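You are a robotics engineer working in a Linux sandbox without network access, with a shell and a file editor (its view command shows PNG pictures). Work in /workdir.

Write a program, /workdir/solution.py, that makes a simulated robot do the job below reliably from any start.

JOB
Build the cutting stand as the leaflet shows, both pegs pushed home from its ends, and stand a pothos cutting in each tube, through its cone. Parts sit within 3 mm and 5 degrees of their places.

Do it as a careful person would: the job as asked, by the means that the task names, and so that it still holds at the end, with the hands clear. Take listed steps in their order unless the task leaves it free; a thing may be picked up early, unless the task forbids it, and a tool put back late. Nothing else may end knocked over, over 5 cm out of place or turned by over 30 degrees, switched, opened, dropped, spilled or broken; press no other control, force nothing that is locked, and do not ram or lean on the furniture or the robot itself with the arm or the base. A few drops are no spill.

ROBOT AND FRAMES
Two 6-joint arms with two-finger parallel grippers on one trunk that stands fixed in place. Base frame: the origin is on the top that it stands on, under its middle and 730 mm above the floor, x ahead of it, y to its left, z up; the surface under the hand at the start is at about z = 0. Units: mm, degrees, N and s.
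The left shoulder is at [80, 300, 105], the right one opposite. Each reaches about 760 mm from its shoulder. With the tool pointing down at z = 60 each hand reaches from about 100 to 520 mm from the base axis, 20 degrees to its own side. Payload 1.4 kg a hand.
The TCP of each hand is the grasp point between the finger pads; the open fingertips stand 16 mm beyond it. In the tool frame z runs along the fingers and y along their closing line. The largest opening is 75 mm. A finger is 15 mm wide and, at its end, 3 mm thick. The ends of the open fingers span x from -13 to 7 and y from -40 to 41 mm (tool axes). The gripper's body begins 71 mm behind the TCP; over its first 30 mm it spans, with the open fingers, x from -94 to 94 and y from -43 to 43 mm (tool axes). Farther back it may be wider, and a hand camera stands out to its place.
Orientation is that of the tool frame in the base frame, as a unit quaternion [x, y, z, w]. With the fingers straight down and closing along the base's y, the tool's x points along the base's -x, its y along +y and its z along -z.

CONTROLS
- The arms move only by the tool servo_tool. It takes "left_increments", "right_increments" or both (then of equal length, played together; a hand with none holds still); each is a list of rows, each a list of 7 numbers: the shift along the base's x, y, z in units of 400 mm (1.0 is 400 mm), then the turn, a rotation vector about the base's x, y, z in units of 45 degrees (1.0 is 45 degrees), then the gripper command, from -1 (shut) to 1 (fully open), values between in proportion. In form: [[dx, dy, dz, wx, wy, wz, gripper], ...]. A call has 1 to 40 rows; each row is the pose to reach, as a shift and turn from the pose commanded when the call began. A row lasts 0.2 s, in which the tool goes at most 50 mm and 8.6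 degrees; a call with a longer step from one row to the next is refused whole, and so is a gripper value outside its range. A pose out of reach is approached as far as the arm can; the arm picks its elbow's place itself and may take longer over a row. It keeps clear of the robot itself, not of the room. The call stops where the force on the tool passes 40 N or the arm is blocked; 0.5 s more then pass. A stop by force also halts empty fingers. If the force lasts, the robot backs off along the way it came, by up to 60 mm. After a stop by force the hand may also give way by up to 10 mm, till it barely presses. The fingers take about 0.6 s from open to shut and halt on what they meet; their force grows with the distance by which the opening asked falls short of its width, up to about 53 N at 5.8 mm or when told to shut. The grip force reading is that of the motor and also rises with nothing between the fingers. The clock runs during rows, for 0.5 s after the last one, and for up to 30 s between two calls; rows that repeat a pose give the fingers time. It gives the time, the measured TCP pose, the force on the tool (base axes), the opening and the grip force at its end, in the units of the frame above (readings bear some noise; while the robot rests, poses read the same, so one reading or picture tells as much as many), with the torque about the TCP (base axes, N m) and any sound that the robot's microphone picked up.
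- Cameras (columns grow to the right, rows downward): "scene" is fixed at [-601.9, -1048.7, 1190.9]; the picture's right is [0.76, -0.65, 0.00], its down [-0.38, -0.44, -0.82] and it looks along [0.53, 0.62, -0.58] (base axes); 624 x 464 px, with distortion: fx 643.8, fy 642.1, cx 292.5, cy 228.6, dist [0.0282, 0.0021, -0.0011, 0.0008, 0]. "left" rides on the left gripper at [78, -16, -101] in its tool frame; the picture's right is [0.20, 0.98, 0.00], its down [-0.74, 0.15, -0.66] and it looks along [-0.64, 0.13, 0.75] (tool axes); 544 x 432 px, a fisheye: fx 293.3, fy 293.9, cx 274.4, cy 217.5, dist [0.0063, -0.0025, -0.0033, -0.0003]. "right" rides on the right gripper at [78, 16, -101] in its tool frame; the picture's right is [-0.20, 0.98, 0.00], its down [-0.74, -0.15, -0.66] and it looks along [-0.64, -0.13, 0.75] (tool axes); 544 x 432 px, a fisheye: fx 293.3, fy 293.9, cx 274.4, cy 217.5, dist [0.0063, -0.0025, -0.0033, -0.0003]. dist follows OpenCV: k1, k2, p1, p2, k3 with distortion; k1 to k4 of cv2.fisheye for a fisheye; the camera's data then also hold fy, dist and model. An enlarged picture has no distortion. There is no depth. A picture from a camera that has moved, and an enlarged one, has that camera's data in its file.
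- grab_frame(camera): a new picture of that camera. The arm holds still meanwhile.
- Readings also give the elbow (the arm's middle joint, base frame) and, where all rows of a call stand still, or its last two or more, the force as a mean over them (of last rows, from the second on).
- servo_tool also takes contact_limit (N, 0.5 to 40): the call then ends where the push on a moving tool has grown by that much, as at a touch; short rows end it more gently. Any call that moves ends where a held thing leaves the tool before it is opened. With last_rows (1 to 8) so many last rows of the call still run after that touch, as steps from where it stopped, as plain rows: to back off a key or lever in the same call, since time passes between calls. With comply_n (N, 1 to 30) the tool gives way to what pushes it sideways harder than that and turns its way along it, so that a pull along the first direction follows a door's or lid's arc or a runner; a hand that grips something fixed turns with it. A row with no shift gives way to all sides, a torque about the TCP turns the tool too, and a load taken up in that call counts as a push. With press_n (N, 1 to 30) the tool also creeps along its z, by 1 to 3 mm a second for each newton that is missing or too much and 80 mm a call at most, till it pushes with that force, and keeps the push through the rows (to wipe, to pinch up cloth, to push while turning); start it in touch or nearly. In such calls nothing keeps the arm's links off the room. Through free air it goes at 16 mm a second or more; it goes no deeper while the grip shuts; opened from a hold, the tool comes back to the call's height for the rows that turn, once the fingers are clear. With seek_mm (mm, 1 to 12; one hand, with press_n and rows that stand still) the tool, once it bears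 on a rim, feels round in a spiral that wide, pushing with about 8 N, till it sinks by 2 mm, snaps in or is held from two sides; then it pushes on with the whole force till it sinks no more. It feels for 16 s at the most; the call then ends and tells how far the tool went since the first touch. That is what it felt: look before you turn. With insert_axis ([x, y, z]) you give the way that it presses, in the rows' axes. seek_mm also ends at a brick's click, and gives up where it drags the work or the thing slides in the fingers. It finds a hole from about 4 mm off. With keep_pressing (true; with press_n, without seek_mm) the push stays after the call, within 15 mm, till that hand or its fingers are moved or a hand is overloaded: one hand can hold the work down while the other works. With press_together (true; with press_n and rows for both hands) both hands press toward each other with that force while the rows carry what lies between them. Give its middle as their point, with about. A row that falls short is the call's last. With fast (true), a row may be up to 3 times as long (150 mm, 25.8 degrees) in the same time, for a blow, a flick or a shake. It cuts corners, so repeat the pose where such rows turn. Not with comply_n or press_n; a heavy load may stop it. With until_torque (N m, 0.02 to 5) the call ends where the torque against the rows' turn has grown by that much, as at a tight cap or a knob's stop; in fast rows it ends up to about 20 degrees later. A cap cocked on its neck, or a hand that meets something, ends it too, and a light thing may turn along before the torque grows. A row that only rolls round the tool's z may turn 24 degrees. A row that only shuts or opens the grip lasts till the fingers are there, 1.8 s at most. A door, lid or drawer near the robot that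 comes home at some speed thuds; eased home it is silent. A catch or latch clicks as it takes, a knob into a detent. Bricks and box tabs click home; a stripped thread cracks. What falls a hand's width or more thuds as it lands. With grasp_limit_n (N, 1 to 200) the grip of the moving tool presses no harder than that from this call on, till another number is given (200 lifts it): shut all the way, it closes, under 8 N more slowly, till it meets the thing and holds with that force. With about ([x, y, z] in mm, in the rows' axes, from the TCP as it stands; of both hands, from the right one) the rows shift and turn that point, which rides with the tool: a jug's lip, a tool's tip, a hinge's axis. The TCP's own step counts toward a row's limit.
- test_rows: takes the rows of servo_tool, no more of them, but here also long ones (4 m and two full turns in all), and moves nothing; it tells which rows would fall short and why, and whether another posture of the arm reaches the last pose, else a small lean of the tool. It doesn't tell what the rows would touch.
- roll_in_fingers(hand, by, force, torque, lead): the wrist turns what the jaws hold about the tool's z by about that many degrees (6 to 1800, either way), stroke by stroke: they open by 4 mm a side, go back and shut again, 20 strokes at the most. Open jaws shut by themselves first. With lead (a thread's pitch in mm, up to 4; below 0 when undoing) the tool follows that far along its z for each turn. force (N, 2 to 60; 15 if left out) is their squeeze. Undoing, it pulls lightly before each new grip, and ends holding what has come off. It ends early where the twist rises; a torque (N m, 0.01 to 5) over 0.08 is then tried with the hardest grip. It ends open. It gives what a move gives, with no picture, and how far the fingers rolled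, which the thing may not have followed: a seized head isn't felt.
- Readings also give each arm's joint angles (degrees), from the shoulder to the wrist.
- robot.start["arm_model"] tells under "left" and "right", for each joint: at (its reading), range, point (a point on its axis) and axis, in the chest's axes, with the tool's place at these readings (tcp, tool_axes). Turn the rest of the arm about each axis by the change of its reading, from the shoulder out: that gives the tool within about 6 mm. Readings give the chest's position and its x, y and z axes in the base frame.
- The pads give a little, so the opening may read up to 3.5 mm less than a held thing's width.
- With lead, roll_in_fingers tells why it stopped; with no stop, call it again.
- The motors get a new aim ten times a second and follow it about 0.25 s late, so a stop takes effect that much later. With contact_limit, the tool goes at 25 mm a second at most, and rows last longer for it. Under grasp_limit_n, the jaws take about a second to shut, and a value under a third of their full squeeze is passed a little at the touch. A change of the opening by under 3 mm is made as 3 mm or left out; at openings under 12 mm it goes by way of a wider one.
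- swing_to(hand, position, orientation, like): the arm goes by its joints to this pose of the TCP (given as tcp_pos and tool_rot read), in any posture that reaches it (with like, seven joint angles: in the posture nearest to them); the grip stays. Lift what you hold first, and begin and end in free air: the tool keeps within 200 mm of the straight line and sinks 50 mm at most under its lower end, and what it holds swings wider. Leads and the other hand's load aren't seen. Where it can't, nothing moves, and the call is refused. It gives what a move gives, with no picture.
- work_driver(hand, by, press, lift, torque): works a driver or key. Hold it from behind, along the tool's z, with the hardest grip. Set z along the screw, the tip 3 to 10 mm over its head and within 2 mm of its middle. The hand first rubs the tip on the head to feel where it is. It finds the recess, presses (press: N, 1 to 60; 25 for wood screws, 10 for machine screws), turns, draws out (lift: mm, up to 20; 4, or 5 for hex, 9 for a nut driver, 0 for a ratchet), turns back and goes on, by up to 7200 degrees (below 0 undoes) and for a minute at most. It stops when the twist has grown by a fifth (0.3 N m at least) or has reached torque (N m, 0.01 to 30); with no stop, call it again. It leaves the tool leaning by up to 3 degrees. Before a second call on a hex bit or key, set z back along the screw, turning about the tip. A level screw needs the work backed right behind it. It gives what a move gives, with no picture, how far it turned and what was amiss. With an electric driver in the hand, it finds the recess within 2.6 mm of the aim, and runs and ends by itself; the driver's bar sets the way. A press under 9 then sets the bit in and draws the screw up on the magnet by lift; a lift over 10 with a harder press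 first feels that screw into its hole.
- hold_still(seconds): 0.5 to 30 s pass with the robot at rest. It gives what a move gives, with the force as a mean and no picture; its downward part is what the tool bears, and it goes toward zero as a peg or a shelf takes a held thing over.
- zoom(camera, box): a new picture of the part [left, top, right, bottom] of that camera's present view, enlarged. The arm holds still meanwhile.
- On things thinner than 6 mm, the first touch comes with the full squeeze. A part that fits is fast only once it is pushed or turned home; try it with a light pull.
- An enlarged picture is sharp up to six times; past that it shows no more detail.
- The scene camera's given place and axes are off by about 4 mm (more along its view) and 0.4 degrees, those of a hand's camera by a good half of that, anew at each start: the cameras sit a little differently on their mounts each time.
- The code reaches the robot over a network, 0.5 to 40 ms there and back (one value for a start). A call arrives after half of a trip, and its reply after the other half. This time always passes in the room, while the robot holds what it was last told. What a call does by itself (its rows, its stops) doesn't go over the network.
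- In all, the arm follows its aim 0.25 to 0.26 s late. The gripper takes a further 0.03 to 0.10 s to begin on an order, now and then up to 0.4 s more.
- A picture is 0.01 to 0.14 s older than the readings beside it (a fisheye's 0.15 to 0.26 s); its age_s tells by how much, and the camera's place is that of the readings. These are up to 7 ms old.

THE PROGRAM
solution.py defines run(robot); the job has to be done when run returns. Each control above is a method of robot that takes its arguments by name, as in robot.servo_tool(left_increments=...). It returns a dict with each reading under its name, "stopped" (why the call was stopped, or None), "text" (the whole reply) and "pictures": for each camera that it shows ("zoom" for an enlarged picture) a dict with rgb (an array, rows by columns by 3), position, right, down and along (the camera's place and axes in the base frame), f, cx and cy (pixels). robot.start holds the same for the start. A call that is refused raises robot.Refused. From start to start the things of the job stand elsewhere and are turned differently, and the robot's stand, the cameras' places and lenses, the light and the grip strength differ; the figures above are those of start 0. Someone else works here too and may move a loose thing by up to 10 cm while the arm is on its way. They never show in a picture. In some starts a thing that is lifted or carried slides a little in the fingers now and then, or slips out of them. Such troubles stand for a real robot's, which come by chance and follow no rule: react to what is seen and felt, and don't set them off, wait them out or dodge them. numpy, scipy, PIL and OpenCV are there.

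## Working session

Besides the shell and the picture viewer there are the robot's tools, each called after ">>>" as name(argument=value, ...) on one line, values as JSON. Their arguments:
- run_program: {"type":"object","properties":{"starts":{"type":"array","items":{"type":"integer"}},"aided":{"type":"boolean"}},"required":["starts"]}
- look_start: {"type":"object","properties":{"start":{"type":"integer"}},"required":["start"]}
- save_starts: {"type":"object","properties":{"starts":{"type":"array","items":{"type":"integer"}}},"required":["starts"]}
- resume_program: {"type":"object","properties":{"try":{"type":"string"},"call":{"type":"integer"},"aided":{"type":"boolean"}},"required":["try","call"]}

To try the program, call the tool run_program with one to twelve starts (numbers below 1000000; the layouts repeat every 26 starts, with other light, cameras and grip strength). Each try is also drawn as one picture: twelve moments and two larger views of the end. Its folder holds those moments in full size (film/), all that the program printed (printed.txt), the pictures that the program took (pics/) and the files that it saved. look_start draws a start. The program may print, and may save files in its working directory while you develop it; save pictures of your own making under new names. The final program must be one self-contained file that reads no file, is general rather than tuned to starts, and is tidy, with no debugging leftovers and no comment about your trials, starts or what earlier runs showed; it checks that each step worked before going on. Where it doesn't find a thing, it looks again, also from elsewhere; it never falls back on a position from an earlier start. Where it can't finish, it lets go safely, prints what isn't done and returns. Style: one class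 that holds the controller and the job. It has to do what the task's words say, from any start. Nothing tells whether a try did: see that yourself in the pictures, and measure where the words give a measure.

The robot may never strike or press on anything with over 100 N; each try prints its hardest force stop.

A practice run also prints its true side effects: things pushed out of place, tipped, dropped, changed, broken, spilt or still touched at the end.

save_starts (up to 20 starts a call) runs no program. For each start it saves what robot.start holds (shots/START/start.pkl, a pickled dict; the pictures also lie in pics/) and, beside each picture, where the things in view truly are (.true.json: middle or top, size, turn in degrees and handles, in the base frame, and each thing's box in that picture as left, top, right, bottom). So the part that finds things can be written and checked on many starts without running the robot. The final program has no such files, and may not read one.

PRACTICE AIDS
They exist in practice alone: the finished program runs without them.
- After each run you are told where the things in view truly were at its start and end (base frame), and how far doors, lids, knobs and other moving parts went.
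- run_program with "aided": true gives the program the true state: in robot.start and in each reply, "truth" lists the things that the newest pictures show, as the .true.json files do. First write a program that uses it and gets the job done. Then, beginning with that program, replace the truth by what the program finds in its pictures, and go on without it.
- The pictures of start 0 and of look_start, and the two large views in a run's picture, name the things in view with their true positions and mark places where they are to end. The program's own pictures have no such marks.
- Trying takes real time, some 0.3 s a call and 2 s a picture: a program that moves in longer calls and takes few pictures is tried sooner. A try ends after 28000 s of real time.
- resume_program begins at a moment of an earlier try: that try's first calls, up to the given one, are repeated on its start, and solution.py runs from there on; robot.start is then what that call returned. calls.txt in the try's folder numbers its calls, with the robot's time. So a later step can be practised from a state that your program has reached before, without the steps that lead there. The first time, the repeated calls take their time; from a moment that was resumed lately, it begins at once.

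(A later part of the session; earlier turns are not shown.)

```bash
cd /workdir; sed -n 1846,2130p core.py
```

```text
    # ------------------------------------------------------------ checking by eye

    def stand(self):
        return [self.board] + [t for t in self.things if t.seat is not None and t.kind != 'cutting']

    def free_seats(self, kind):
        return [seat for seat in STEPS[kind] if not any(t.kind == kind and np.array_equal(t.seat, seat) for t in self.things)]

    def nearest_seat(self, thing):
        return min(self.free_seats(thing.kind), key=lambda seat: norm((self.board.T @ seat - thing.T)[:3, 3]))

    def offset(self, thing, seat):
        """How far a part is short of a seat, and how far beside the way into it."""
        way = ENTRIES[thing.kind]
        poses = inverse(self.board.T @ seat) @ thing.T @ GRIPS[thing.kind][0].symmetry
        off = min((apply(poses, way.foot) - way.foot) @ way.frame[:3, :3], key=lambda off: norm(off).max())
        return off[:, 2].max(), norm(off[:, :2]).max()

    def holder_of(self, thing):
        """The rack or the block, if a thing stands in one of its holes."""
        for holder in self.things if thing.T[2, 2] > 0.9 else ():
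            holes = {'rack': [hole for kind, hole in IN_RACK if kind == thing.kind], 'block': IN_BLOCK * (thing.kind == 'cutting')}
            if any(norm((holder.T @ hole - thing.T)[:3, 3]) < (9 if holder.kind == 'rack' else 25) for hole in holes.get(holder.kind, ())):
                return holder
        return None

    def host_of(self, thing):
        """The board, the rack or the block, if a part sticks in it."""
        if thing.kind in STEPS:
            way, (gap, aside) = ENTRIES[thing.kind], self.offset(thing, self.nearest_seat(thing))
            if -way.leeway[0] - 2 < gap < way.depth + (4 if thing.kind == 'peg' else -2) and aside < way.leeway[1] and thing.T[2, 2] > 0.95:
                return self.board
        return self.holder_of(thing)

    def note(self, thing, T):
        """Notes a measured pose, and whether a part has reached its seat; a peg has only once it has been squeezed home."""
        self.put(thing, T)
        thing.lost, thing.host = False, self.host_of(thing)
        if thing.host is self.board and thing.kind != 'peg':
            self.accept(thing)

    def accept(self, thing):
        seat = self.nearest_seat(thing)
        if self.offset(thing, seat)[0] < ENTRIES[thing.kind].leeway[0]:
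            thing.seat, thing.T = seat, thing.T if thing.kind == 'cutting' else self.board.T @ seat

    def round_seat(self, seat):
        """Points that span the stand near a seat."""
        top = corners(self.solids(self.stand()))[:, 2].max()
        return apply(self.board.T, grid(np.clip(seat[0, 3] + np.array([-110, 110]), -200, 200), (-48, 48), (24, top)))

    def sight(self, views, thing, T, doubt, spread=STANDING):
        """A fit for a thing that should be near T, together with what is fixed in it."""
        if thing.kind == 'cutting':
            maps = self.greens(views, thing)
            if thing.host is self.board:
                T = fit_standing_cutting(views, maps, self.board.T @ self.nearest_seat(thing), self.rng)[0]
                return Record(T=T, share=green_share(views, maps, T) - 0.1)
            T, score = fit_lying_cutting(views, maps, T, doubt, self.rng)
            return Record(T=T, share=score - 0.1)
        members = [thing] + [t for t in self.known() if t.host is thing and t.seat is not None and t.kind not in ('tube', 'cutting')]
        form = joined([(SHAPES[t.kind], inverse(thing.T) @ t.T) for t in members]) if members[1:] else SHAPES[thing.kind]
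        blockers = self.blockers(*members) + moved(self.solids([t for t in self.things if t.lost and t.host is thing]), np.eye(4), 2)
        if thing.host is self.board and spread is not FALLEN:
            way, seat = ENTRIES[thing.kind], self.board.T @ self.nearest_seat(thing)
            found = locate_along(views, form, seat, (seat @ way.frame)[:3, 2] * way.depth, 8 * (thing.kind == 'tube'), blockers)
        else:
            aligned = spread is STANDING and (thing.host or thing.kind == 'plate' and len(views) == 1)
            found = locate(views, form, T, doubt, LOOSE if aligned else spread, blockers)
        found.share *= min(found.count / 25, 1)
        if thing.kind in WARMTHS and not thing.host and warmth(views, form, found.T, blockers) < WARMTHS[thing.kind]:
            found.share /= 2
        if thing.kind in STEPS and not self.host_of(Record(kind=thing.kind, T=found.T)) and self.sunk(thing, found.T):
            found.share /= 2
        return found

    def sunk(self, thing, T):
        """Whether a thing at T would lie partly inside the table or another thing."""
        body = balls(moved(SHAPES[thing.kind].solids, T), 5)
        solids = [s for t in self.known(thing) if t.kind != 'cutting' and t.host is not thing for s in self.solids([t])[:1]]
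        return min([(body[:, 2] - body[:, 3]).min() + 3] + [(distance(s, body[:, :3]) - body[:, 3]).min() for s in solids]) < -5.5

    def find_stand(self, views, doubt=5):
        """Notes where exactly the stand stands, if the views show it."""
        found = self.sight(views, self.board, flat(*self.board.T[:2, 3], yaw_of(self.board.T)), doubt)
        seen = found.share > 0.5 and found.count > 60
        if seen:
            self.put(self.board, found.T)
        return seen

    def find_again(self, hand, thing):
        """Looks at a thing from where the hand is and notes where exactly it stands, if it is there."""
        if thing.host is self.board:
            self.find_stand([self.look(hand, self.round_seat(self.nearest_seat(thing)))])
        view = self.look(hand, corners(self.solids([thing])), 18)
        if thing.kind == 'cutting':
            if thing.views:
                T = self.sight(thing.views + [view, view], thing, thing.T, 1.5).T
                thing.T = T @ turn('z', -untwist(inverse(thing.T) @ T)[5])
            return bool(thing.views) and greenness([view], self.greens([view], thing), thing.T[None])[0] > 0.4
        found = self.sight([view], thing, thing.T, 7)
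        seen = found.share > (0.35 if norm((found.T - thing.T)[:3, 3]) < 4 and thing.kind in ('tube', 'cone') else 0.45)
        if seen:
            self.note(thing, found.T)
        return seen

    def look_closely(self, thing, poses, album=None):
        """Looks from several sides whether a thing is near one of the poses, and notes it there; the album keeps the views."""
        points, in_stand = corners(moved(SHAPES[thing.kind].solids, poses[0])), thing.host is self.board
        if in_stand:
            points = np.vstack([points, self.round_seat(self.nearest_seat(thing))[1::2]])
        views = self.close_views(points, 4 if thing.kind == 'cutting' else 3, self.blockers(thing), 35 if in_stand else 50)
        if not views:
            return False
        if album is not None:
            album += views
        if in_stand:
            self.find_stand(views)
        fits = [self.sight(views, thing, T, 5 if thing.kind == 'cutting' else 12) for T in poses]
        best = max(fits, key=lambda found: found.share)
        if thing.kind in STEPS and thing.kind != 'cutting' and best.share < 0.75:
            best = max([best] + [self.sight(views, thing, T, 12, FALLEN) for T in poses], key=lambda found: found.share - 0.1 * (found is not best))
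        if best.share > (0.5 if thing.kind in STEPS else INVENTORY[thing.kind][2]):
            thing.views = views if thing.kind == 'cutting' else None
            self.note(thing, best.T)
        return not thing.lost

    def measured(self, thing):
        """Measures a lying cutting from close by, unless that has been done."""
        if thing.kind == 'cutting' and not thing.views:
            thing.lost = True
            if not self.look_closely(thing, [thing.T]):
                raise RuntimeError('a cutting is not where it was')
        return True

    def search(self, thing, views, region):
        """Looks closely at the places where the views may show a thing, standing or fallen over, on the table or on another thing."""
        tops = {round(SHAPES[t.kind].level + t.T[2, 3]) for t in self.known() if t.kind in ('board', 'rack', 'block', 'rail')
                and self.gap(thing, moved(self.solids([t]), shift(z=-t.T[2, 3]))) < 50}
        small = thing.kind in TUMBLES
        guesses = [found for base in {0} | (tops if small else set()) for rest in [None] + rests(thing.kind)[1:]
                   for found in self.guesses(thing.kind, views, region, 1, rest, base) if found.share > 0.3]
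        guesses = [found.T for found in sorted(guesses, key=lambda found: -found.share)]
        for _ in range(3):
            middles = [apply(T, SHAPES[thing.kind].solids[0].T[:3, 3]) for T in guesses]
            near = [norm(middle - middles[0]) < 35 for middle in middles]
            if guesses and self.look_closely(thing, [T for T, close in zip(guesses, near) if close][:5]):
                return True
            guesses = [T for T, close in zip(guesses, near) if not close]
        return False

    def find_lost(self, thing):
        """Looks for a thing that is not as expected: at its place, where its host has got to, round that place, then all over the table."""
        self.begin_search()
        views = []
        if self.look_closely(thing, [thing.T], views):
            return
        host, thing.host = thing.host, None
        if host:
            host.lost, before = True, host.T
            self.find_lost(host)
            thing.T = host.T @ inverse(before) @ thing.T
            if norm((host.T - before)[:3, 3]) > 6 and self.look_closely(thing, [thing.T]):
                return
        body = corners(self.solids([thing]))[:, :2]
        for reach, count in ((130, 7), (260, 9), (2000, 25), (2000, 15)):
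            region = np.maximum(body.min(0) - reach, TABLE[0]) // CELL * CELL, np.minimum(body.max(0) + reach, TABLE[1])
            views += self.scan(region, count, views)
            if self.search(thing, views, region):
                return
        raise RuntimeError(f'the {thing.kind} cannot be found')

    def sight_cutting_in_hand(self, hand, views, spread):
        """The held cutting's pose in the tool frame, and how well the views bear that out."""
        thing, tool = self.arms[hand].held, self.tool(hand)
        pivot = axes(np.cross(tool[:3, 1], thing.T[:3, 2]), tool[:3, 1], thing.T[:3, 2], tool[:3, 3])
        maps = self.greens(views, thing)
        T = fit_cutting(views, maps, thing.T, pivot, np.array(spread), self.rng)[0]
        return Record(T=inverse(tool) @ T, share=green_share(views, maps, T) - 0.15)

    def note_grip(self, hand, found):
        arm = self.arms[hand]
        if found.share > 0.45:
            arm.grip, arm.held.T = found.T, self.tool(hand) @ found.T
        return found.share > 0.45

    def check_grip(self, hand):
        """Looks at what the hand holds and notes how it sits between the fingers; of a cutting, this tells only that it is there."""
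        arm, tool = self.arms[hand], self.tool(hand)
        thing, form, blockers = arm.held, SHAPES[arm.held.kind], self.blockers(arm.held)
        body, spread = corners(self.solids([thing])), HELD.get(thing.kind, SLIDING)
        view = self.look(hand, body, 12)
        if thing.kind == 'cutting':
            return self.sight_cutting_in_hand(hand, [view], (1, 0.5, 4, 0.5, 10, 12)).share > 0.45
        fits = [locate_held(view, form, tool, arm.grip, 6, spread, blockers)]
        if fits[0].share < 0.7:
            view = self.look(hand, np.vstack([body, body - (0, 0, 50)]), 20)
            for slid in (0, 18, 36, 54):
                grip = shift(*-slid * tool[2, :3] * (1, 0, 1)) @ arm.grip
                fits.append(locate_held(view, form, tool, grip, 13, spread, blockers))
                fits[-1].share -= 0.04 + slid / 600
                if min(distance(s, np.zeros((1, 3))) for s in moved(form.solids, fits[-1].T)) > 16:
                    fits.pop()
        return self.note_grip(hand, max(fits, key=lambda found: found.share))

    def witness_grip(self, hand, views):
        """Notes how a thing sits between the fingers, as the other hand's views show it."""
        thing = self.arms[hand].held
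        if thing.kind == 'cutting':
            return any(self.note_grip(hand, self.sight_cutting_in_hand(hand, views, spread)) for spread in ((3, 3, 4, 3, 7, 14), (4, 4, 14, 5, 25, 50)))
        found = locate(views, SHAPES[thing.kind], thing.T, 6, SEATED, self.blockers(thing))
        return self.note_grip(hand, Record(T=inverse(self.tool(hand)) @ found.T, share=found.share * min(found.count / 40, 1)))

    def sight_seat(self, move, witnessed):
        """Measures the held part and the stand; where that is asked or the hand's own camera cannot see both, the other hand's does."""
        hand, kind, way = move.hand, move.thing.kind, ENTRIES[move.thing.kind]
        lookout = self.board.T @ way.lookout @ inverse(self.board.T) @ self.tool(hand, self.aim_at_seat(move, way.depth + 12))
        self.go_to(hand, lookout)
        self.settle(hand, lookout, tries=1)
        gripped = kind != 'cutting' and self.check_grip(hand)
        if gripped and not witnessed and self.find_stand([self.look(hand, self.round_seat(move.seat))]):
            return
        points = np.vstack([corners(self.solids([move.thing])), self.round_seat(move.seat)[1::2]])
        for _ in range(2):
            views = self.close_views(points, 3, self.blockers(move.thing), 35)
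            if not views:
                raise RuntimeError(f'the other hand cannot look at the {kind}')
            gripped, stands = self.witness_grip(hand, views) or gripped, self.find_stand(views)
            if gripped and stands:
                break
        self.park(OTHER[hand])
        if not stands:
            self.board.lost = True
            raise RuntimeError('the stand is not where it was')
        if not gripped:
            raise RuntimeError(f'the {kind} cannot be seen in the hand')

    # ------------------------------------------------------------ handling

    def hover(self, move, T):
        """Brings the open hand to where it begins its way to a grip at T."""
        self.set_fingers(move.hand, move.part.opening)
        self.go_to(move.hand, shift(*move.take.way) @ T)
        self.settle(move.hand, shift(*move.take.way) @ T, tries=1)

    def close_in(self, move, T):
        """Takes the open fingers round a thing; fingertips that belong on the table are set down on it.

        A stem that is propped up by its leaf topples easily, so the finger that would raise it is brought the nearer.
        """
        hand, way = move.hand, unit(move.take.way)
        lowest = apply(T, hand_balls(hand, move.part.opening)[:, :3])[:, 2].min()
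        propped = move.thing.kind == 'cutting' and 8 < apply(T, (0, 0, 8))[2] < 45
        for back, tolerance in ((20, 1.2), (12 if propped else 7 if lowest < 2 else 0, 1.0)):
            self.glide(hand, shift(*back * way) @ T, 30)
            self.settle(hand, shift(*back * way) @ T, tolerance, tries=3)
        if propped:
            toward = 0.4 * unit(move.thing.T[:3, 1] * (1, 1, 0)) + (0, 0, 1)
            self.follow(hand, self.reach(hand, T @ shift(y=np.array([0, 2.5]) * np.sign(T[:3, 1] @ toward))), 12)
        elif lowest < 2:
            self.glide(hand, shift(z=-lowest - 2) @ T, 12)

    def holds(self, move):
        return self.arms[move.hand].opening > 1.5 and self.reply[move.hand + '_finger_force'] > 0.4

    def holds_well(self, move):
        return self.holds(move) and -4.5 < self.arms[move.hand].opening - move.part.width < 2.5

    def pinch(self, move):
        """Closes the fingers lightly on a stem, the more firmly the farther from its leaf.

        Under a force limit, the first touch would come with the full squeeze. So an opening just short of the stem's width is
        asked for, as often as it takes for the fingers to stop where they hold it.
        """
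        hand, need = move.hand, np.interp(move.grip[2, 3], (60, 135), (3, 1.5))
        for count in range(24):
            self.set_fingers(hand, 4.7, grasp_limit_n=200)
            force = self.reply[hand + '_finger_force']
            if force > np.interp(count, (7, 15), (need, 1.1)) or force < 0.4 and self.arms[hand].opening < 4.6:
                return
            self.set_fingers(hand, self.rng.uniform(8.3, 11))

    def take(self, move):
        hand, thing, part, arm = move.hand, move.thing, move.part, self.arms[move.hand]
        self.hover(move, thing.T @ move.grip)
```

```bash
cd /workdir; sed -n 2128,2407p core.py
```

```text
    def take(self, move):
        hand, thing, part, arm = move.hand, move.thing, move.part, self.arms[move.hand]
        self.hover(move, thing.T @ move.grip)
        if not self.find_again(hand, thing):
            thing.lost = True
            raise RuntimeError(f'the {thing.kind} is not where it was')
        if thing.seat is not None:
            return
        thing.lost = True
        self.close_in(move, thing.T @ move.grip)
        self.pinch(move) if thing.kind == 'cutting' else self.set_fingers(hand, 0, grasp_limit_n=part.force)
        if not self.holds_well(move):
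            self.let_go(hand, part.opening, move.take.way)
            raise RuntimeError(f'the fingers missed the {thing.kind}')
        off = untwist(inverse(self.tool(hand)) @ thing.T @ move.grip) * (1, 0, 1, 0, 1, 0)
        arm.held, arm.move, arm.grip = thing, move, twist(off) @ inverse(move.grip)
        thing.host, thing.views, thing.lost = None, None, False
        self.glide(hand, move.take.stations[-1] @ inverse(move.take.stations[0]) @ self.tool(hand))
        if not (self.check_grip(hand) or self.holds_well(move)):
            self.lose(hand)

    def let_go(self, hand, opening, way):
        self.arms[hand].held = None
        self.command(hand, np.tile(self.arms[hand].read, (2, 1)))
        self.set_fingers(hand, opening)
        self.glide(hand, shift(*way) @ self.tool(hand))
        self.settle(hand, self.tool(hand), tries=1)

    def release(self, move, T):
        """Lets go of a thing that should now rest at T, and looks whether it does."""
        thing = move.thing
        thing.T, thing.lost, thing.host = T, True, None if move.seat is None else self.board
        self.let_go(move.hand, move.part.opening, move.leave.way)
        if thing.kind != 'cutting':
            self.find_again(move.hand, thing)
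            thing.lost |= move.seat is not None and thing.seat is None and thing.kind != 'peg'

    def to_tool(self, move):
        """The tool's pose in the frame of the place that the held thing is to take; a cutting may take it with any roll."""
        T = move.turn @ inverse(self.arms[move.hand].grip)
        return turn('z', -untwist(T @ inverse(move.turn @ move.grip))[5]) @ T if move.thing.kind == 'cutting' else T

    def set_down(self, move):
        hand, place = move.hand, move.leave.stations[0]
        self.go_to(hand, move.leave.stations[-1] @ self.to_tool(move))
        self.check_grip(hand)
        T = place @ self.to_tool(move)
        self.glide(hand, shift(z=12) @ T)
        self.settle(hand, shift(z=12) @ T, 2)
        self.glide(hand, shift(z=-2) @ T, 15)
        move.thing.moves += 1
        self.release(move, toppled(move.thing.kind, place) @ move.turn)

    def put_away(self, hand):
        """Sets down a thing that could not be brought to where it was meant to go; if nowhere else, then where it came from."""
        arm = self.arms[hand]
        move, thing = arm.move, arm.held
        self.back_out(move)
        part = Record(**{**vars(move.part), 'grips': inverse(arm.grip)[None], 'cost': np.zeros(1), 'symmetry': np.eye(4)[None]})
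        takes = {h: Record(cost=np.array([0 if h == hand else np.inf]), turn=np.eye(4)[None], way=[move.take.way], stations=move.take.stations)
                 for h in SIDE}
        thing.T = move.take.stations[0].copy()
        moves = (self.places_for(thing, part, takes, rest) for rest in self.rests_for(thing))
        arm.move = next(filter(None, moves), Record(**{**vars(move), 'leave': move.take, 'turn': np.eye(4), 'seat': None}))
        self.set_down(arm.move)

    def rake(self, stroke):
        """Draws a thing along the table; it and the cuttings near its way have to be found anew."""
        hand, thing = stroke.hand, stroke.thing
        poses = self.tool(hand, stroke.postures)
        self.set_fingers(hand, RAKE)
        self.go_to(hand, poses[0])
        self.follow(hand, stroke.postures[1:2], 30)
        self.settle(hand, poses[1])
        thing.T, thing.moves = stroke.T, thing.moves + 1
        for other in [thing] + [t for t in self.loose('cutting') if self.gap(t, self.solids([thing])) < 20]:
            other.lost, other.views = True, None
        self.follow(hand, self.reach(hand, shift(z=-2) @ poses[2:-2]), 20)
        self.follow(hand, stroke.postures[-2:], 30)

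    # ------------------------------------------------------------ fitting

    def aim_at_seat(self, move, gap, x=0.0, y=0.0, tilt=0.0, push_x=0.0, push_y=0.0, push=0.0):
        """The postures for the held part so far short of its seat, with its foot so far aside, so tilted and so pushed.

        x and y run away from the wrist. A part that is deep in its hole swings about the rim.
        """
        kind, way, to_tool = move.thing.kind, ENTRIES[move.thing.kind], self.to_tool(move)
        sx, sy = np.where((inverse(way.frame) @ move.turn @ move.grip)[:2, 2] < 0, -1, 1)
        swing = np.degrees((way.depth - gap > 45) / np.maximum(way.depth - gap, 1))
        aside = shift(sx * x, sy * y) @ turn('y', sx * (way.tilt[0] * tilt - swing * x)) @ turn('x', sy * (swing * y - way.tilt[1] * tilt))
        force = np.stack(np.broadcast_arrays(sx * push_x, sy * push_y, -push), -1) @ (self.board.T @ move.seat @ way.frame)[:3, :3].T
        poses = self.before_seat(kind, move.seat, gap, aside) @ to_tool
        return self.pressing(move.hand, poses, apply(inverse(to_tool), way.foot).mean(0), force)

    def left_to_go(self, move):
        return self.offset(move.thing, move.seat)[0]

    def line_up(self, move, *aim):
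        """Brings the held part, in free air, exactly before its seat."""
        self.follow(move.hand, self.aim_at_seat(move, *np.transpose([aim])), 40)
        foot = apply(inverse(self.to_tool(move)), ENTRIES[move.thing.kind].foot)
        self.settle(move.hand, self.tool(move.hand, self.aim_at_seat(move, *aim)), 1.2, foot)

    def feel_in(self, move, error):
        """Sets the held part on the rim of its seat and slides it to where it drops in."""
        hand, way = move.hand, ENTRIES[move.thing.kind]
        rim, (x, y) = way.depth, way.slides[0, :2] + error
        self.line_up(move, rim + 10, x, y, 1)
        path = [(rim + 10, x, y, 1, 0, 0, 0), (rim - 1, x, y, 1, 0, 0, 0)]
        for gap, (dx, dy, push_x, push_y) in zip(np.linspace(rim - 1, rim - 3, len(way.slides)), way.slides):
            path.append((gap, dx + error[0], dy + error[1], 1, push_x, push_y, way.push))
        path.append((rim - 6, 0, 0, 0.3, 0, 0, way.push / 2))
        self.follow(hand, self.aim_at_seat(move, *np.transpose(path)), way.speed)
        self.wiggle(hand, self.aim_at_seat(move, rim - 7, push=way.push / 2))
        return self.left_to_go(move) < rim - 4

    def push_in(self, move):
        """Works a part that has found its seat in all the way, with more force where it sticks."""
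        hand, kind, way = move.hand, move.thing.kind, ENTRIES[move.thing.kind]
        gaps = np.linspace(way.depth - 7, way.last, int(np.ceil((way.depth - 7 - way.last) / 20)) + 1)
        for start, goal in zip(gaps, gaps[1:]):
            self.wiggle(hand, self.aim_at_seat(move, np.linspace(start, goal, len(GENTLE))))
            for push in way.push * np.arange(1, 4 if kind == 'peg' else 3):
                if self.left_to_go(move) > goal + (4 if goal > way.last else 1.5) or (goal == 0 and push == way.push):
                    self.wiggle(hand, self.aim_at_seat(move, max(goal, self.left_to_go(move) - 3), push=push))
            if kind == 'rail':
                self.check_grip(hand)
        return self.left_to_go(move) < {'rail': 10, 'peg': 18.8}.get(kind, 3)

    def stir(self, move, goal):
        """Stirs a round part, under a light push, until it has sunk as far as the goal."""
        way = ENTRIES[move.thing.kind]
        for k in range(13):
            x, y = min(k * 1.5, 2 + k / 4) * np.array([np.cos(1.3 * k), np.sin(1.3 * k)])
            self.wiggle(move.hand, self.aim_at_seat(move, max(goal, self.left_to_go(move) - 3), x, y, 0, x / 6, y / 6, way.push), GENTLE[5:])
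            if self.left_to_go(move) < goal + way.leeway[0] - 0.5:
                return True
        return False

    def lower_in(self, move, error):
        """Lowers a round part into its seat. A tube that is through the rail is never drawn back, as it could lift the rail."""
        hand, way, tube = move.hand, ENTRIES[move.thing.kind], move.thing.kind == 'tube'
        gaps = [way.depth + 8] + [way.depth - 8] * tube + [way.last]
        self.line_up(move, gaps[0], *error)
        for start, goal in zip(gaps, gaps[1:]):
            self.follow(hand, self.aim_at_seat(move, np.linspace(start, goal, 8)), 25)
            if not self.stir(move, goal) and not (tube and self.left_to_go(move) < way.depth - 20):
                return False
        self.wiggle(hand, self.aim_at_seat(move, max(way.last, self.left_to_go(move) - 3), push=way.push / 2), GENTLE[7:])
        return True

    def back_out(self, move):
        """Draws the held part out of its seat, if it is in or at it."""
        if move.seat is not None:
            (gap, aside), hover = self.offset(move.thing, move.seat), ENTRIES[move.thing.kind].depth + 12
            if gap < hover - 3 and aside < 40:
                out = (self.board.T @ move.seat @ ENTRIES[move.thing.kind].frame)[:3, 2]
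                self.glide(move.hand, shift(*(hover - gap) * out) @ self.tool(move.hand), 25)

    def mount(self, move):
        kind, way = move.thing.kind, ENTRIES[move.thing.kind]
        for attempt in range(8):
            self.sight_seat(move, kind == 'rail' or attempt % 3 == 2)
            error = self.rng.normal(size=2) * min(attempt / 2, 1.2)
            if self.feel_in(move, error) and self.push_in(move) if len(way.slides) else self.lower_in(move, error):
                return self.release(move, self.before_seat(kind, move.seat, self.left_to_go(move) if kind == 'peg' else 0) @ move.turn)
            self.back_out(move)
        raise RuntimeError(f'the {kind} does not go into its seat')

    def stir_home(self, tube):
        """Takes hold of a tube that stands in its hole but beside its dimple, and stirs it in."""
        move = self.plan_direct(tube, self.nearest_seat(tube))
        if not move:
            raise RuntimeError('no hand can stir the tube home')
        move.take.stations = move.take.stations[:1]
        tube.mishaps += 1
        self.take(move)
        if self.arms[move.hand].held:
            self.stir(move, 0)
            self.wiggle(move.hand, self.aim_at_seat(move, 0), GENTLE[7:])
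            self.release(move, self.board.T @ move.seat @ move.turn)

    def squeeze_home(self, peg):
        """Squeezes a peg that sticks in its hole; the opening of the fingers tells whether its head has met the upright."""
        seat = self.nearest_seat(peg)
        stations = (self.board.T @ seat)[None]
        ways = {hand: self.access(hand, peg, SQUEEZE, stations, SQUEEZE.symmetry, usable, self.stand()) for hand, usable in self.usable(SQUEEZE).items()}
        move = self.best_move(peg, SQUEEZE, ways, ways)
        if not move:
            raise RuntimeError('no hand can squeeze the peg home')
        hand, way = move.hand, unit(move.take.way)
        self.hover(move, self.board.T @ seat @ move.grip)
        self.find_stand([self.look(hand, self.round_seat(seat))])
        T, peg.lost = self.board.T @ seat @ shift(x=min(20 - self.offset(peg, seat)[0], 0)) @ move.grip, True
        self.glide(hand, shift(*8 * way) @ T)
        self.settle(hand, shift(*8 * way) @ T, 1.0)
        self.wiggle(hand, self.reach(hand, shift(*np.outer(way, np.linspace(8, 0, len(GENTLE)))) @ T))
        self.set_fingers(hand, 0, grasp_limit_n=200)
        self.set_fingers(hand, 0)
        home = abs(self.arms[hand].opening - SQUEEZE.width) < 1
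        self.let_go(hand, SQUEEZE.opening, move.take.way)
        if not self.find_again(hand, peg):
            self.find_lost(peg)
        if home and peg.host is self.board:
            self.accept(peg)
        if peg.seat is None:
            peg.mishaps += 1
            raise RuntimeError('the peg is not home yet')

    # ------------------------------------------------------------ the job

    def advance(self, kind):
        """Does the next thing that a step needs."""
        holding, lost = [hand for hand in SIDE if self.arms[hand].held], [t for t in self.things if t.lost]
        if holding:
            return self.put_away(holding[0])
        if not self.board:
            return self.survey()
        if lost:
            return self.find_lost(lost[0])
        if not self.loose(kind):
            return self.take_stock()
        self.searching = False
        for thing in self.loose('peg', 'tube'):
            if thing.host is self.board:
                return self.squeeze_home(thing) if thing.kind == 'peg' else self.stir_home(thing)
        move = self.next_move(kind, self.free_seats(kind))
        if not move:
            stroke = self.cheapest(self.plan_rake(thing) for thing in self.loose(kind) if not thing.host and thing.moves < MOST_MOVES)
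            if not stroke:
                raise RuntimeError(f'no {kind} can be brought to its seat')
            return self.rake(stroke)
        move.thing.mishaps += 1
        self.take(move)
        if self.arms[move.hand].held:
            self.set_down(move) if move.seat is None else self.mount(move)
        move.thing.mishaps -= 1

    def step(self, kind):
        """Works at a step until all its seats are filled; False if troubles do not end."""
        troubles = 0
        for _ in range(12 * len(STEPS[kind]) + 20):
            if not self.free_seats(kind) or troubles > 6 + 2 * len(STEPS[kind]):
                break
            try:
                self.advance(kind)
            except Exception as trouble:
                troubles += 1
                print(f'{kind}: {trouble}')
        return not self.free_seats(kind)

    def lay_down(self, hand):
        """Lowers what the hand holds until it bears on something, and lets go."""
        arm = self.arms[hand]
        a = self.solve(hand, shift(z=-np.arange(0, 600, 4)) @ self.tool(hand))
        a = a[:np.cumprod(self.slack(hand, a) > -1).sum()]
        gaps = self.clearance(hand, a, self.obstacles(hand), load=self.load(hand))
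        self.follow(hand, a[:np.cumprod(gaps > 0).sum() + 1], 30)
        self.let_go(hand, arm.move.part.opening, (0, 0, HOVER))

    def finish(self):
        """Frees the hands and takes them clear of everything."""
        for hand, arm in self.arms.items():
            for action in (self.put_away, self.lay_down, self.park):
                try:
                    if arm.held or action == self.park:
                        action(hand)
                except Exception as trouble:
                    print(trouble)

    def work(self):
        done = all(self.step(kind) for kind in STEPS)
        self.finish()
        left = [f'{len(self.free_seats(kind))} x {kind}' for kind in STEPS if self.free_seats(kind)]
        print('The stand is built and the cuttings stand in it.' if done else 'Not done: ' + ', '.join(left))


def run(robot):
    Builder(robot).work()
```

```bash
cd /workdir; sed -n 950,1375p core.py
```

```text
        cv2.polylines(mask, [uv], False, 1, int(11 * view.f / X[:, 2].mean()) + 1)
        for chart in charts:
            chart[..., 0] *= 1 - mask


class Builder:
    def __init__(self, robot):
        self.robot = robot
        self.reply = robot.start
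        self.rng = np.random.default_rng(0)
        self.lenses = robot.start['pictures']
        self.arms = {}
        for hand, side in SIDE.items():
            arm = self.arms[hand] = Record(
                nominal=shift(60, 300 * side), errors=ERROR_MEAN.copy(), spring=np.zeros(6), bearing=np.zeros(6), play=0.0,
                opening=FULL_OPENING, asked=FULL_OPENING, held=None, grip=None, move=None, read=None)
            arm.foot = arm.nominal
            arm.read = self.read_joints(hand)
            arm.mount = inverse(frames(arm.nominal, arm.read)[-1]) @ camera_pose(self.lenses[hand])
        self.scene_pose = camera_pose(self.lenses['scene'])
        self.things, self.serial, self.board = [], 0, None
        self.room, self.searching = POLE + moved(WALL, shift(x=705)), False
        self.tabletop = grid((60,), (-330, 330))

    # ------------------------------------------------------------ where the arms are

    def read_joints(self, hand):
        """The motors' angles, sharpened by the finer reading of the TCP."""
        q, side, foot = self.reply[hand + '_joint angles'], -SIDE[hand], self.arms[hand].nominal
        a = np.array([side * q[0], q[1], q[3], q[4], side * (q[5] - 90), side * q[6]])
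        places = frames(foot, a + 0.01 * np.eye(7, 6, -1))[-1][:, :3, 3]
        J = (places[1:] - places[0]).T / 0.01
        return a + np.linalg.solve(J.T @ J + 2 * np.eye(6), J.T @ (self.reply[hand + '_tcp_pos'] - places[0]))

    def joints(self, hand):
        """The true angles of the links."""
        arm = self.arms[hand]
        return arm.read + joint_errors(arm.errors, arm.read, self.payload(hand)) + np.eye(6)[0] * arm.play * arm.errors[PLAY]

    def payload(self, hand):
        held = self.arms[hand].held
        return WEIGHTS.get(held.kind, 0.0) if held else 0.0

    def tool(self, hand, a=None):
        return frames(self.arms[hand].foot, self.joints(hand) if a is None else a)[-1]

    def camera(self, hand, a=None):
        arm = self.arms[hand]
        return self.tool(hand, a) @ arm.mount @ twist(arm.errors[MOUNT])

    def solve(self, hand, T):
        return joints_for(self.arms[hand].foot, T)

    def slack(self, hand, a):
        """Degrees left to the nearest joint limit or to the stretched arm; negative beyond reach."""
        a = a - self.arms[hand].errors[ZEROS]
        return np.nan_to_num(np.minimum(np.minimum(a - LOW, HIGH - a).min(-1), (a[..., 2] - 22) / 2), nan=-99)

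    def arm_solids(self, hand, camera=True, a=None, opening=None):
        links = frames(self.arms[hand].foot, self.joints(hand) if a is None else a)
        bodies = LINKS + [hand_solids(hand, opening or self.arms[hand].opening, camera)]
        return [s for body, T in zip(bodies, links) for s in moved(body, T)]

    # ------------------------------------------------------------ where the things are

    def add(self, kind, T, host=None):
        self.serial += 1
        self.things.append(Record(serial=self.serial, kind=kind, T=T, host=host, seat=None, views=None, lost=False, moves=0, mishaps=0))
        return self.things[-1]

    def put(self, thing, T):
        """Notes a new pose for a thing and for all that sits in it."""
        for other in self.things:
            if other.host is thing:
                other.T = T @ inverse(thing.T) @ other.T
        thing.T = T

    def solids(self, things):
        return [s for t in things for s in moved(SHAPES[t.kind].solids, t.T)]

    def known(self, *without):
        return [t for t in self.things if not t.lost and t not in without]

    def blockers(self, *without):
        return [s for t in self.known(*without) for s in moved(SHAPES[t.kind].opaque, t.T, -0.6)]

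    def other_arm(self, hand, parked_if_free):
        other = OTHER[hand]
        return self.arm_solids(other, a=parked(other) if parked_if_free and not self.arms[other].held else None)

    def obstacles(self, hand, without=(), other_parked=False):
        things = [t for t in self.things if t is not self.arms[hand].held and t not in without]
        unseen = LOW_THINGS * self.searching + TALL_THINGS * bool(self.missing('leaflet') or self.missing('carton'))
        return self.room + unseen + self.solids(things) + moved(self.other_arm(hand, other_parked), np.eye(4), 8)

    # ------------------------------------------------------------ keeping clear

    def clearance(self, *arguments, **options):
        return self.gaps(*arguments, **options).min(1)

    def gaps(self, hand, a, obstacles, opening=None, load=None, floor=0.0, far=40.0):
        """For each posture, the gaps between the arm with its load and each obstacle; the last one is to the table and itself."""
        if len(a) > 300:
            return np.concatenate([self.gaps(hand, half, obstacles, opening, load, floor, far) for half in np.array_split(a, 2)])
        out = np.full((len(a), len(obstacles) + 1), float(far))
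        if not len(a):
            return out
        arm = self.arms[hand]
        links = frames(arm.foot, a)
        tip = hand_balls(hand, arm.opening if opening is None else opening)
        tip = tip if load is None else np.vstack([tip, load])
        bodies = LINK_BALLS[1:] + [tip]
        points = np.concatenate([apply(T, b[:, :3]) for T, b in zip(links[1:], bodies)], 1)
        radii = np.concatenate([b[:, 3] for b in bodies])
        gaps = np.minimum(points[..., 2] - radii - floor, far)
        for T, link in zip(links[:3], LINKS):
            local = apply(inverse(T) @ links[-1], tip[:, :3]).reshape(-1, 3)
            gap = np.min([distance(s, local) for s in link], 0).reshape(len(a), -1) - tip[:, 3] - 6
            gap[:, (tip[:, 2] < -90) & (tip[:, 0] < 0) & (link is LINKS[2])] = far
            gaps[:, -len(tip):] = np.minimum(gaps[:, -len(tip):], gap)
        out[:, -1] = gaps.min(1)
        points, radii = points.reshape(-1, 3), np.tile(radii, len(a))
        x, y, z = np.ascontiguousarray(points.T)
        reach = radii + far
        for s, column in zip(obstacles, out.T):
            (cx, cy, cz), (ex, ey, ez) = s.T[:3, 3], abs(s.T[:3, :3]) @ s.half
            i = np.flatnonzero(abs(y - cy) < ey + reach)
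            i = i[(abs(z[i] - cz) < ez + reach[i]) & (abs(x[i] - cx) < ex + reach[i])]
            if len(i):
                np.minimum.at(column, i // gaps.shape[1], distance(s, points[i]) - radii[i])
        return out

    def load(self, hand):
        arm = self.arms[hand]
        return balls(moved(SHAPES[arm.held.kind].solids, arm.grip), 9) if arm.held else None

    def travel_of(self, hand, a):
        """The length of each step of a chain of postures, at the part of the hand that goes farthest."""
        marks = apply(self.tool(hand, a), [(0, 0, 16), (90, 0, -105), (-95, 0, -170)])
        return norm(np.diff(marks, axis=0)).max(1)

    def between(self, hand, a, b, step=14):
        length = self.travel_of(hand, np.linspace(a, b, 6)).sum()
        return np.linspace(a, b, int(length / step) + 2)

    def rising(self, hand, a, height):
        """Postures that take the TCP straight up, the hand leaning outward only as far as the joints ask."""
        T, out, lean = self.tool(hand, a), [a], 0.0
        sideways = turn('z', a[0])
        for z in np.arange(10, height + 9.9, 10):
            leans = lean + np.arange(0, 9)
            poses = shift(*T[:3, 3]) @ shift(z=z) @ sideways @ turn('y', -leans) @ inverse(sideways) @ shift(*-T[:3, 3]) @ T
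            options = self.solve(hand, poses)
            fine = np.flatnonzero(self.slack(hand, options) >= min(5, self.slack(hand, a) - 0.5))
            if not len(fine):
                break
            lean = leans[fine[0]]
            out.append(options[fine[0]])
        return np.array(out)

    def escaping(self, hand, a, obstacles, load):
        """Postures that take the hand, step by step, to where it has the most room, and then up."""
        out, steps = [a], shift(*10 * unit(grid((-1, 0, 1), (-1, 0, 1), (1, 0.1))).T)
        for _ in range(10):
            options = self.solve(hand, steps @ self.tool(hand, out[-1]))
            options = options[self.slack(hand, options) >= min(2, self.slack(hand, a))]
            gaps = self.clearance(hand, options, obstacles, load=load)
            if not len(options) or gaps.max() > 35:
                break
            out.append(options[gaps.argmax()])
        return np.array(out[:-1] + list(self.rising(hand, out[-1], 80)))

    def find_way(self, hand, goal):
        """A chain of postures to the goal, clear of everything known, and its gaps; None if there is no way."""
        start, obstacles, load = self.joints(hand), self.obstacles(hand), self.load(hand)
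        ends = self.gaps(hand, np.array([start, goal]), obstacles, load=load)
        if ends[1].min() < -3:
            return None
        ends = np.minimum(ends, np.maximum(ends.min(1, keepdims=True), 4)) - 2
        ups = [self.rising(hand, a, 160) for a in (start, goal)]

        def drawn_in(a, share):
            return a + share * (np.array([a[0], -15, 68, 68, 0, a[5]]) - a)

        def routes():
            yield [start, goal]
            for i, j in ((0, 5), (5, 0), (5, 5), (10, 10), (16, 16)):
                yield [*ups[0][:i + 1:2], *ups[1][:j + 1:2][::-1]]
            for s, t in ((0.3, 0.3), (0.6, 0.6), (1, 0.4), (0.4, 1), (1, 1)):
                yield [start, drawn_in(start, s), drawn_in(goal, t), goal]
            outs = [self.escaping(hand, a, obstacles, load) for a in (start, goal)]
            yield from ([*first, *last[::-1]] for first in (ups[0][:9], outs[0]) for last in (ups[1][:9], outs[1]))
            for _ in range(50):
                first, last = (up[:self.rng.integers(1, 18):2] if self.rng.random() < 0.5 else out for up, out in zip(ups, outs))
                vias = [drawn_in(a, self.rng.uniform(0.1, 1)) + self.rng.normal(size=6) * (12, 10, 10, 15, 20, 30) for a in (first[-1], last[-1])]
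                yield [*first, *np.clip(vias, LOW + (8, 8, 35, 8, 8, 8), HIGH - 8), *last[::-1]]

        for margin, slope in ((30, 0.25), (14, 0.06)):
            for route in routes():
                a = np.vstack([start] + [self.between(hand, p, q)[1:] for p, q in zip(route, route[1:])])
                gone = np.r_[0, np.cumsum(self.travel_of(hand, a))][:, None]
                need = np.minimum(margin, np.minimum(ends[0] + slope * gone, ends[1] + slope * (gone[-1] - gone)))
                if (self.gaps(hand, a[1::4], obstacles, load=load) >= need[1::4]).all():
                    gaps = self.gaps(hand, a, obstacles, load=load)
                    if (gaps >= need).all():
                        return a[1:], gaps[1:].min(1)
        return None

    # ------------------------------------------------------------ moving

    def bearing(self, hand, a):
        """How far the aims have to lead the motors to bear the held thing."""
        out = np.zeros(np.shape(a))
        out[..., 1:5] = GIVE[1:5] * (gravity_torques(a) - gravity_torques(a, self.payload(hand)))
        return out

    def command(self, hand, aims, **options):
        """Sends aims, given as motor angles, one a row; arm.spring is how far the last aim leads the motors besides the bearing."""
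        arm = self.arms[hand]
        chain, halts = np.clip(aims + self.bearing(hand, aims), LOW + 0.3, HIGH - 0.3), 0
        while len(chain):
            start = arm.read + arm.spring + arm.bearing
            chain = in_short_steps(np.vstack([start, chain]))
            start, poses = frames(arm.nominal, start)[-1], frames(arm.nominal, chain[:40])[-1]
            turns = untwist(poses @ inverse(start))[:, 3:]
            count = 1 + np.cumprod(norm(np.diff(turns, axis=0)) < 8.5).sum()
            rows = np.c_[(poses - start)[:, :3, 3] / 400, turns / 45, np.full(len(poses), 2 * arm.asked / FULL_OPENING - 1)]
            due = self.reply['time_s'] + 0.2 * count
            self.take_reply(self.robot.servo_tool(**{hand + '_increments': rows[:count].tolist()}, **options))
            stopped, lag = self.reply['stopped'], abs(chain[:count] - arm.read).max(1)
            halted = bool(stopped) or self.reply['time_s'] < due or lag[-1] > 25
            halts += halted
            arm.bearing = self.bearing(hand, arm.read) * (not halted)
            arm.spring = (chain[count - 1] - arm.read - arm.bearing) * (not halted)
            if arm.held and not self.holds(arm.move):
                self.lose(hand)
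            if stopped and 'left the tool' not in stopped or halts > 4:
                raise RuntimeError(f'the {hand} arm was stopped: {stopped or "it falls short of its aims"}')
            chain = chain[lag.argmin() + 1 if halted else count:] if arm.held or not stopped else ()

    def lose(self, hand):
        """Notes that a thing has left the hand, and where it is likely to have landed."""
        arm = self.arms[hand]
        thing, arm.held = arm.held, None
        below = [T for T in (arm.move.take.stations[0], arm.move.leave.stations[0] @ arm.move.turn) if norm((T - thing.T)[:2, 3]) < 20]
        thing.T, thing.lost = below[0] if below else shift(z=-corners(self.solids([thing]))[:, 2].min()) @ thing.T, True
        thing.host = self.host_of(thing)
        self.set_fingers(hand, arm.move.part.opening)
        raise RuntimeError(f'the {thing.kind} slipped out of the {hand} hand')

    def take_reply(self, reply):
        self.reply = reply
        for hand, arm in self.arms.items():
            before, arm.read = arm.read, self.read_joints(hand)
            arm.spring = arm.spring + before - arm.read
            arm.play = np.clip(arm.play - (arm.read[0] - before[0]) / arm.errors[PLAY], -1, 1)
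            arm.opening = reply[hand + '_grip_width']
            if arm.held:
                arm.held.T = self.tool(hand) @ arm.grip

    def motor_angles(self, hand, a):
        return a - joint_errors(self.arms[hand].errors, a, self.payload(hand))

    def follow(self, hand, postures, speed):
        """Goes through a chain of postures, easing in and out, with the aims ahead by the friction."""
        arm = self.arms[hand]
        postures = np.vstack([self.joints(hand), postures])
        turns = norm(untwist(inverse(self.tool(hand, postures[:-1])) @ self.tool(hand, postures[1:]))[:, 3:])
        clock = np.r_[0, np.cumsum(np.maximum(self.travel_of(hand, postures) / speed, turns / 26) + 1e-6)]
        count = int(clock[-1] / 0.2) + 3
        pace = np.minimum(np.minimum(np.arange(1, count + 1), np.arange(count, 0, -1)), 3)
        times = np.r_[0, np.cumsum(pace)] / pace.sum() * clock[-1]
        a = self.motor_angles(hand, np.array([np.interp(times, clock, column) for column in postures.T]).T)
        lead, aims = np.clip(arm.spring, -FRICTION, FRICTION), []
        for last, now in zip(a, a[1:]):
            lead = np.clip(lead + 3 * (now - last), -0.8 * FRICTION, 0.8 * FRICTION)
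            aims.append(now + lead)
        self.command(hand, np.array(aims))

    def go(self, hand, goal):
        """Goes to a posture, slowly where the way is narrow."""
        way = self.find_way(hand, goal) or self.back_off(hand) and self.find_way(hand, goal)
        if way:
            self.follow(hand, way[0], np.clip(5 * way[1], 45, 190))
        return bool(way)

    def back_off(self, hand):
        """Takes a hand out of a tight spot, if it is in one and can gain room."""
        obstacles, load = self.obstacles(hand), self.load(hand)
        a = self.escaping(hand, self.joints(hand), obstacles, load)
        gaps = self.clearance(hand, a, obstacles, load=load)
        last = gaps[:np.cumprod(gaps >= min(gaps[0] - 2, 5)).sum()].argmax()
        gains = gaps[0] < 12 and gaps[last] > gaps[0] + 5
        if gains:
            self.follow(hand, a[1:last + 1], 40)
        return gains

    def go_to(self, hand, T):
        if not (self.park(OTHER[hand]) and self.go(hand, self.reach(hand, T))):
            raise RuntimeError(f'the {hand} arm finds no free way')

    def reach(self, hand, poses):
        a = self.solve(hand, poses)
        if np.isnan(a).any():
            raise RuntimeError(f'the {hand} arm cannot reach that far')
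        return a

    def glide(self, hand, T, speed=35):
        """Takes the tool to a pose on the straight way."""
        here = self.tool(hand)
        step = untwist(inverse(here) @ T)
        shares = np.linspace(0, 1, int(max(norm(step[:3]) / 4, norm(step[3:]) / 2)) + 2)[1:, None]
        self.follow(hand, self.reach(hand, here @ twist(shares * step)), speed)

    def wiggle(self, hand, postures, strengths=GENTLE):
        """Goes through postures, one a row, with a shake that overcomes the friction of the joints and of a tight fit."""
        shake = (strengths * (-1) ** np.arange(len(strengths)))[:, None] * SHAKE
        self.command(hand, self.motor_angles(hand, postures) + shake)
        self.arms[hand].play = 0.0

    def pressing(self, hand, poses, point, force):
        """The postures to aim at, so that the tool stays at these poses while a point of it presses with a force."""
        a = self.reach(hand, poses)
        levers = np.stack([apply(self.tool(hand, a + d), point) - apply(poses, point) for d in 0.01 * np.eye(6)], -2) / np.radians(10)
        return a + GIVE * (levers * np.asarray(force)[..., None, :]).sum(-1)

    def settle(self, hand, T, tolerance=1.2, points=((0, 0, 0),), tries=3):
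        """Shakes the joints free of their friction, in free air, until these points of the tool are where the pose puts them."""
        arm = self.arms[hand]
        for _ in range(tries):
            self.wiggle(hand, self.reach(hand, T), FADING)
            arm.spring *= np.interp(abs(arm.spring), (0.2, 0.8), (0.65, 0.15))
            if norm(apply(self.tool(hand), points) - apply(T, points)).max() < tolerance:
                return True
        return False

    def set_fingers(self, hand, opening, **options):
        arm = self.arms[hand]
        arm.asked = opening
        self.command(hand, np.tile(arm.read + arm.spring, (4, 1)), **options)

    def park(self, hand):
        """Takes a free hand out of the way."""
        return bool(self.arms[hand].held) or abs(self.joints(hand) - parked(hand)).max() < 4 or self.go(hand, parked(hand))

    def begin_search(self):
        """Lifts both hands, as far as there is a free way up, and from now on keeps them above anything that may stand on the table."""
        self.searching, top = False, 200 if self.board else 270
        for hand in SIDE:
            start, obstacles, ways = self.joints(hand), self.obstacles(hand, [t for t in self.things if t.lost]), []
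            for a in ([start], self.escaping(hand, start, obstacles, None)) if self.tool(hand)[2, 3] < top - 10 else ():
                a = np.vstack([a, self.rising(hand, a[-1], top - self.tool(hand, a[-1])[2, 3])[1:]])
                gaps = self.gaps(hand, a, obstacles)
                ways.append(a[:np.cumprod((gaps >= np.minimum(gaps[0] - 2, 5)).all(1)).sum()])
            a = max(ways, key=lambda a: min(self.tool(hand, a[-1])[2, 3], top - 20), default=[start])
            if len(a) > 1:
                self.follow(hand, a[1:], 80)
        self.searching = True

    # ------------------------------------------------------------ looking

    def look(self, camera, points=None, pad=10, frame=None):
        """An enlarged picture that holds the points."""
        lens = self.lenses[camera]
        size = np.array(lens['rgb'].shape[1::-1])
        C = self.scene_pose if camera == 'scene' else self.camera(camera)
        if frame is None:
            uv = lens_pixels(lens, apply(inverse(C), points))
            low, high = np.clip(uv.min(0) - pad, 0, size - 60), np.clip(uv.max(0) + pad, 60, size)
            grow = np.maximum(130 - (high - low), 0) / 2
            frame = np.r_[np.maximum(low - grow, 0), np.minimum(high + grow, size)]
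        reply = self.robot.zoom(camera=camera, box=[int(v) for v in frame])
        blockers = [s for hand in SIDE for s in moved(self.arm_solids(hand, hand != camera), np.eye(4), 1 if hand == camera else 5)]
        return make_view(reply['pictures']['zoom'], C, blockers + POLE, 0 if points is None else 0.2)

    def in_sight(self, hand, a, points, blockers=(), frame=(15, 15, 529, 417)):
        """For each posture, which of the points the hand's camera would see."""
        arm = self.arms[hand]
        tool, C = self.tool(hand, a), self.camera(hand, a)
        uv = lens_pixels(self.lenses[hand], apply(inverse(C), points))
        seen = (uv > frame[:2]).all(-1) & (uv < frame[2:]).all(-1)
        local = apply(inverse(tool), points).reshape(-1, 3)
        seen &= ~hidden(arm.mount[:3, 3], local, hand_solids(hand, arm.opening, False)).reshape(seen.shape)
        links = frames(arm.foot, a)
        for k in np.flatnonzero(seen.any(1)) if blockers else ():
            body = moved(LINKS[0], links[0][k]) + moved(LINKS[1][:1], links[1][k])
            seen[k, seen[k]] = ~hidden(C[k, :3, 3], points[seen[k]], body + blockers)
        return seen

    def tour(self, hand, postures):
        """Goes to each of the postures in turn, the nearest first, and rests there."""
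        if postures:
            self.park(OTHER[hand])
        while postures:
            here = self.joints(hand)
            if self.go(hand, postures.pop(int(np.argmin([abs(a - here).max() for a in postures])))):
                self.take_reply(self.robot.hold_still(seconds=0.5))
                yield

    def scan(self, region, count, views):
        """So many more views that each spot of a region has been seen from above, and several times."""
        spots = grid(np.arange(max(region[0][0], 60), min(region[1][0], 730), 45),
                     np.arange(max(region[0][1], -820), min(region[1][1], 830), 45), (0, 100.0))
        for solid in self.solids([t for t in self.known() if t is self.board]):
            spots[distance(solid, spots) <= 0, 2] = 26

        def quality(C):
            sight = spots - C[..., None, :3, 3]
            return np.clip(-1.4 * unit(sight)[..., 2] - 0.2, 0, 1) * np.clip(450 / norm(sight), 0, 1)

        blockers, options, worth = POLE + self.blockers(), [], []
        for hand in SIDE:
            a = self.rng.uniform((-110, -45, 40, 20, -80, -140), (110, 50, 150, 130, 80, 140), (4000, 6)).clip(LOW + 5, HIGH - 5)
            a = a[(self.tool(hand, a)[:, 2, 3] > 150) & (self.camera(hand, a)[:, 2, 2] < -0.5)][:700]
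            a = a[self.clearance(hand, a, self.obstacles(hand, other_parked=True)) > 30]
            options += [(hand, posture) for posture in a]
            worth.append(self.in_sight(hand, a, spots, blockers, WIDE) * quality(self.camera(hand, a)))
        worth, chosen = np.vstack(worth), []
        seen = sum((shows(v, spots, blockers) * quality(v.C) for v in views), np.zeros(len(spots)))
        for _ in range(count):
            chosen.append((worth @ 0.15 ** seen).argmax())
            seen += worth[chosen[-1]]
            worth[chosen[-1]] = 0
        return [self.look(hand, frame=WIDE) for hand in SIDE
                for _ in self.tour(hand, [options[i][1] for i in chosen if options[i][0] == hand])]
```

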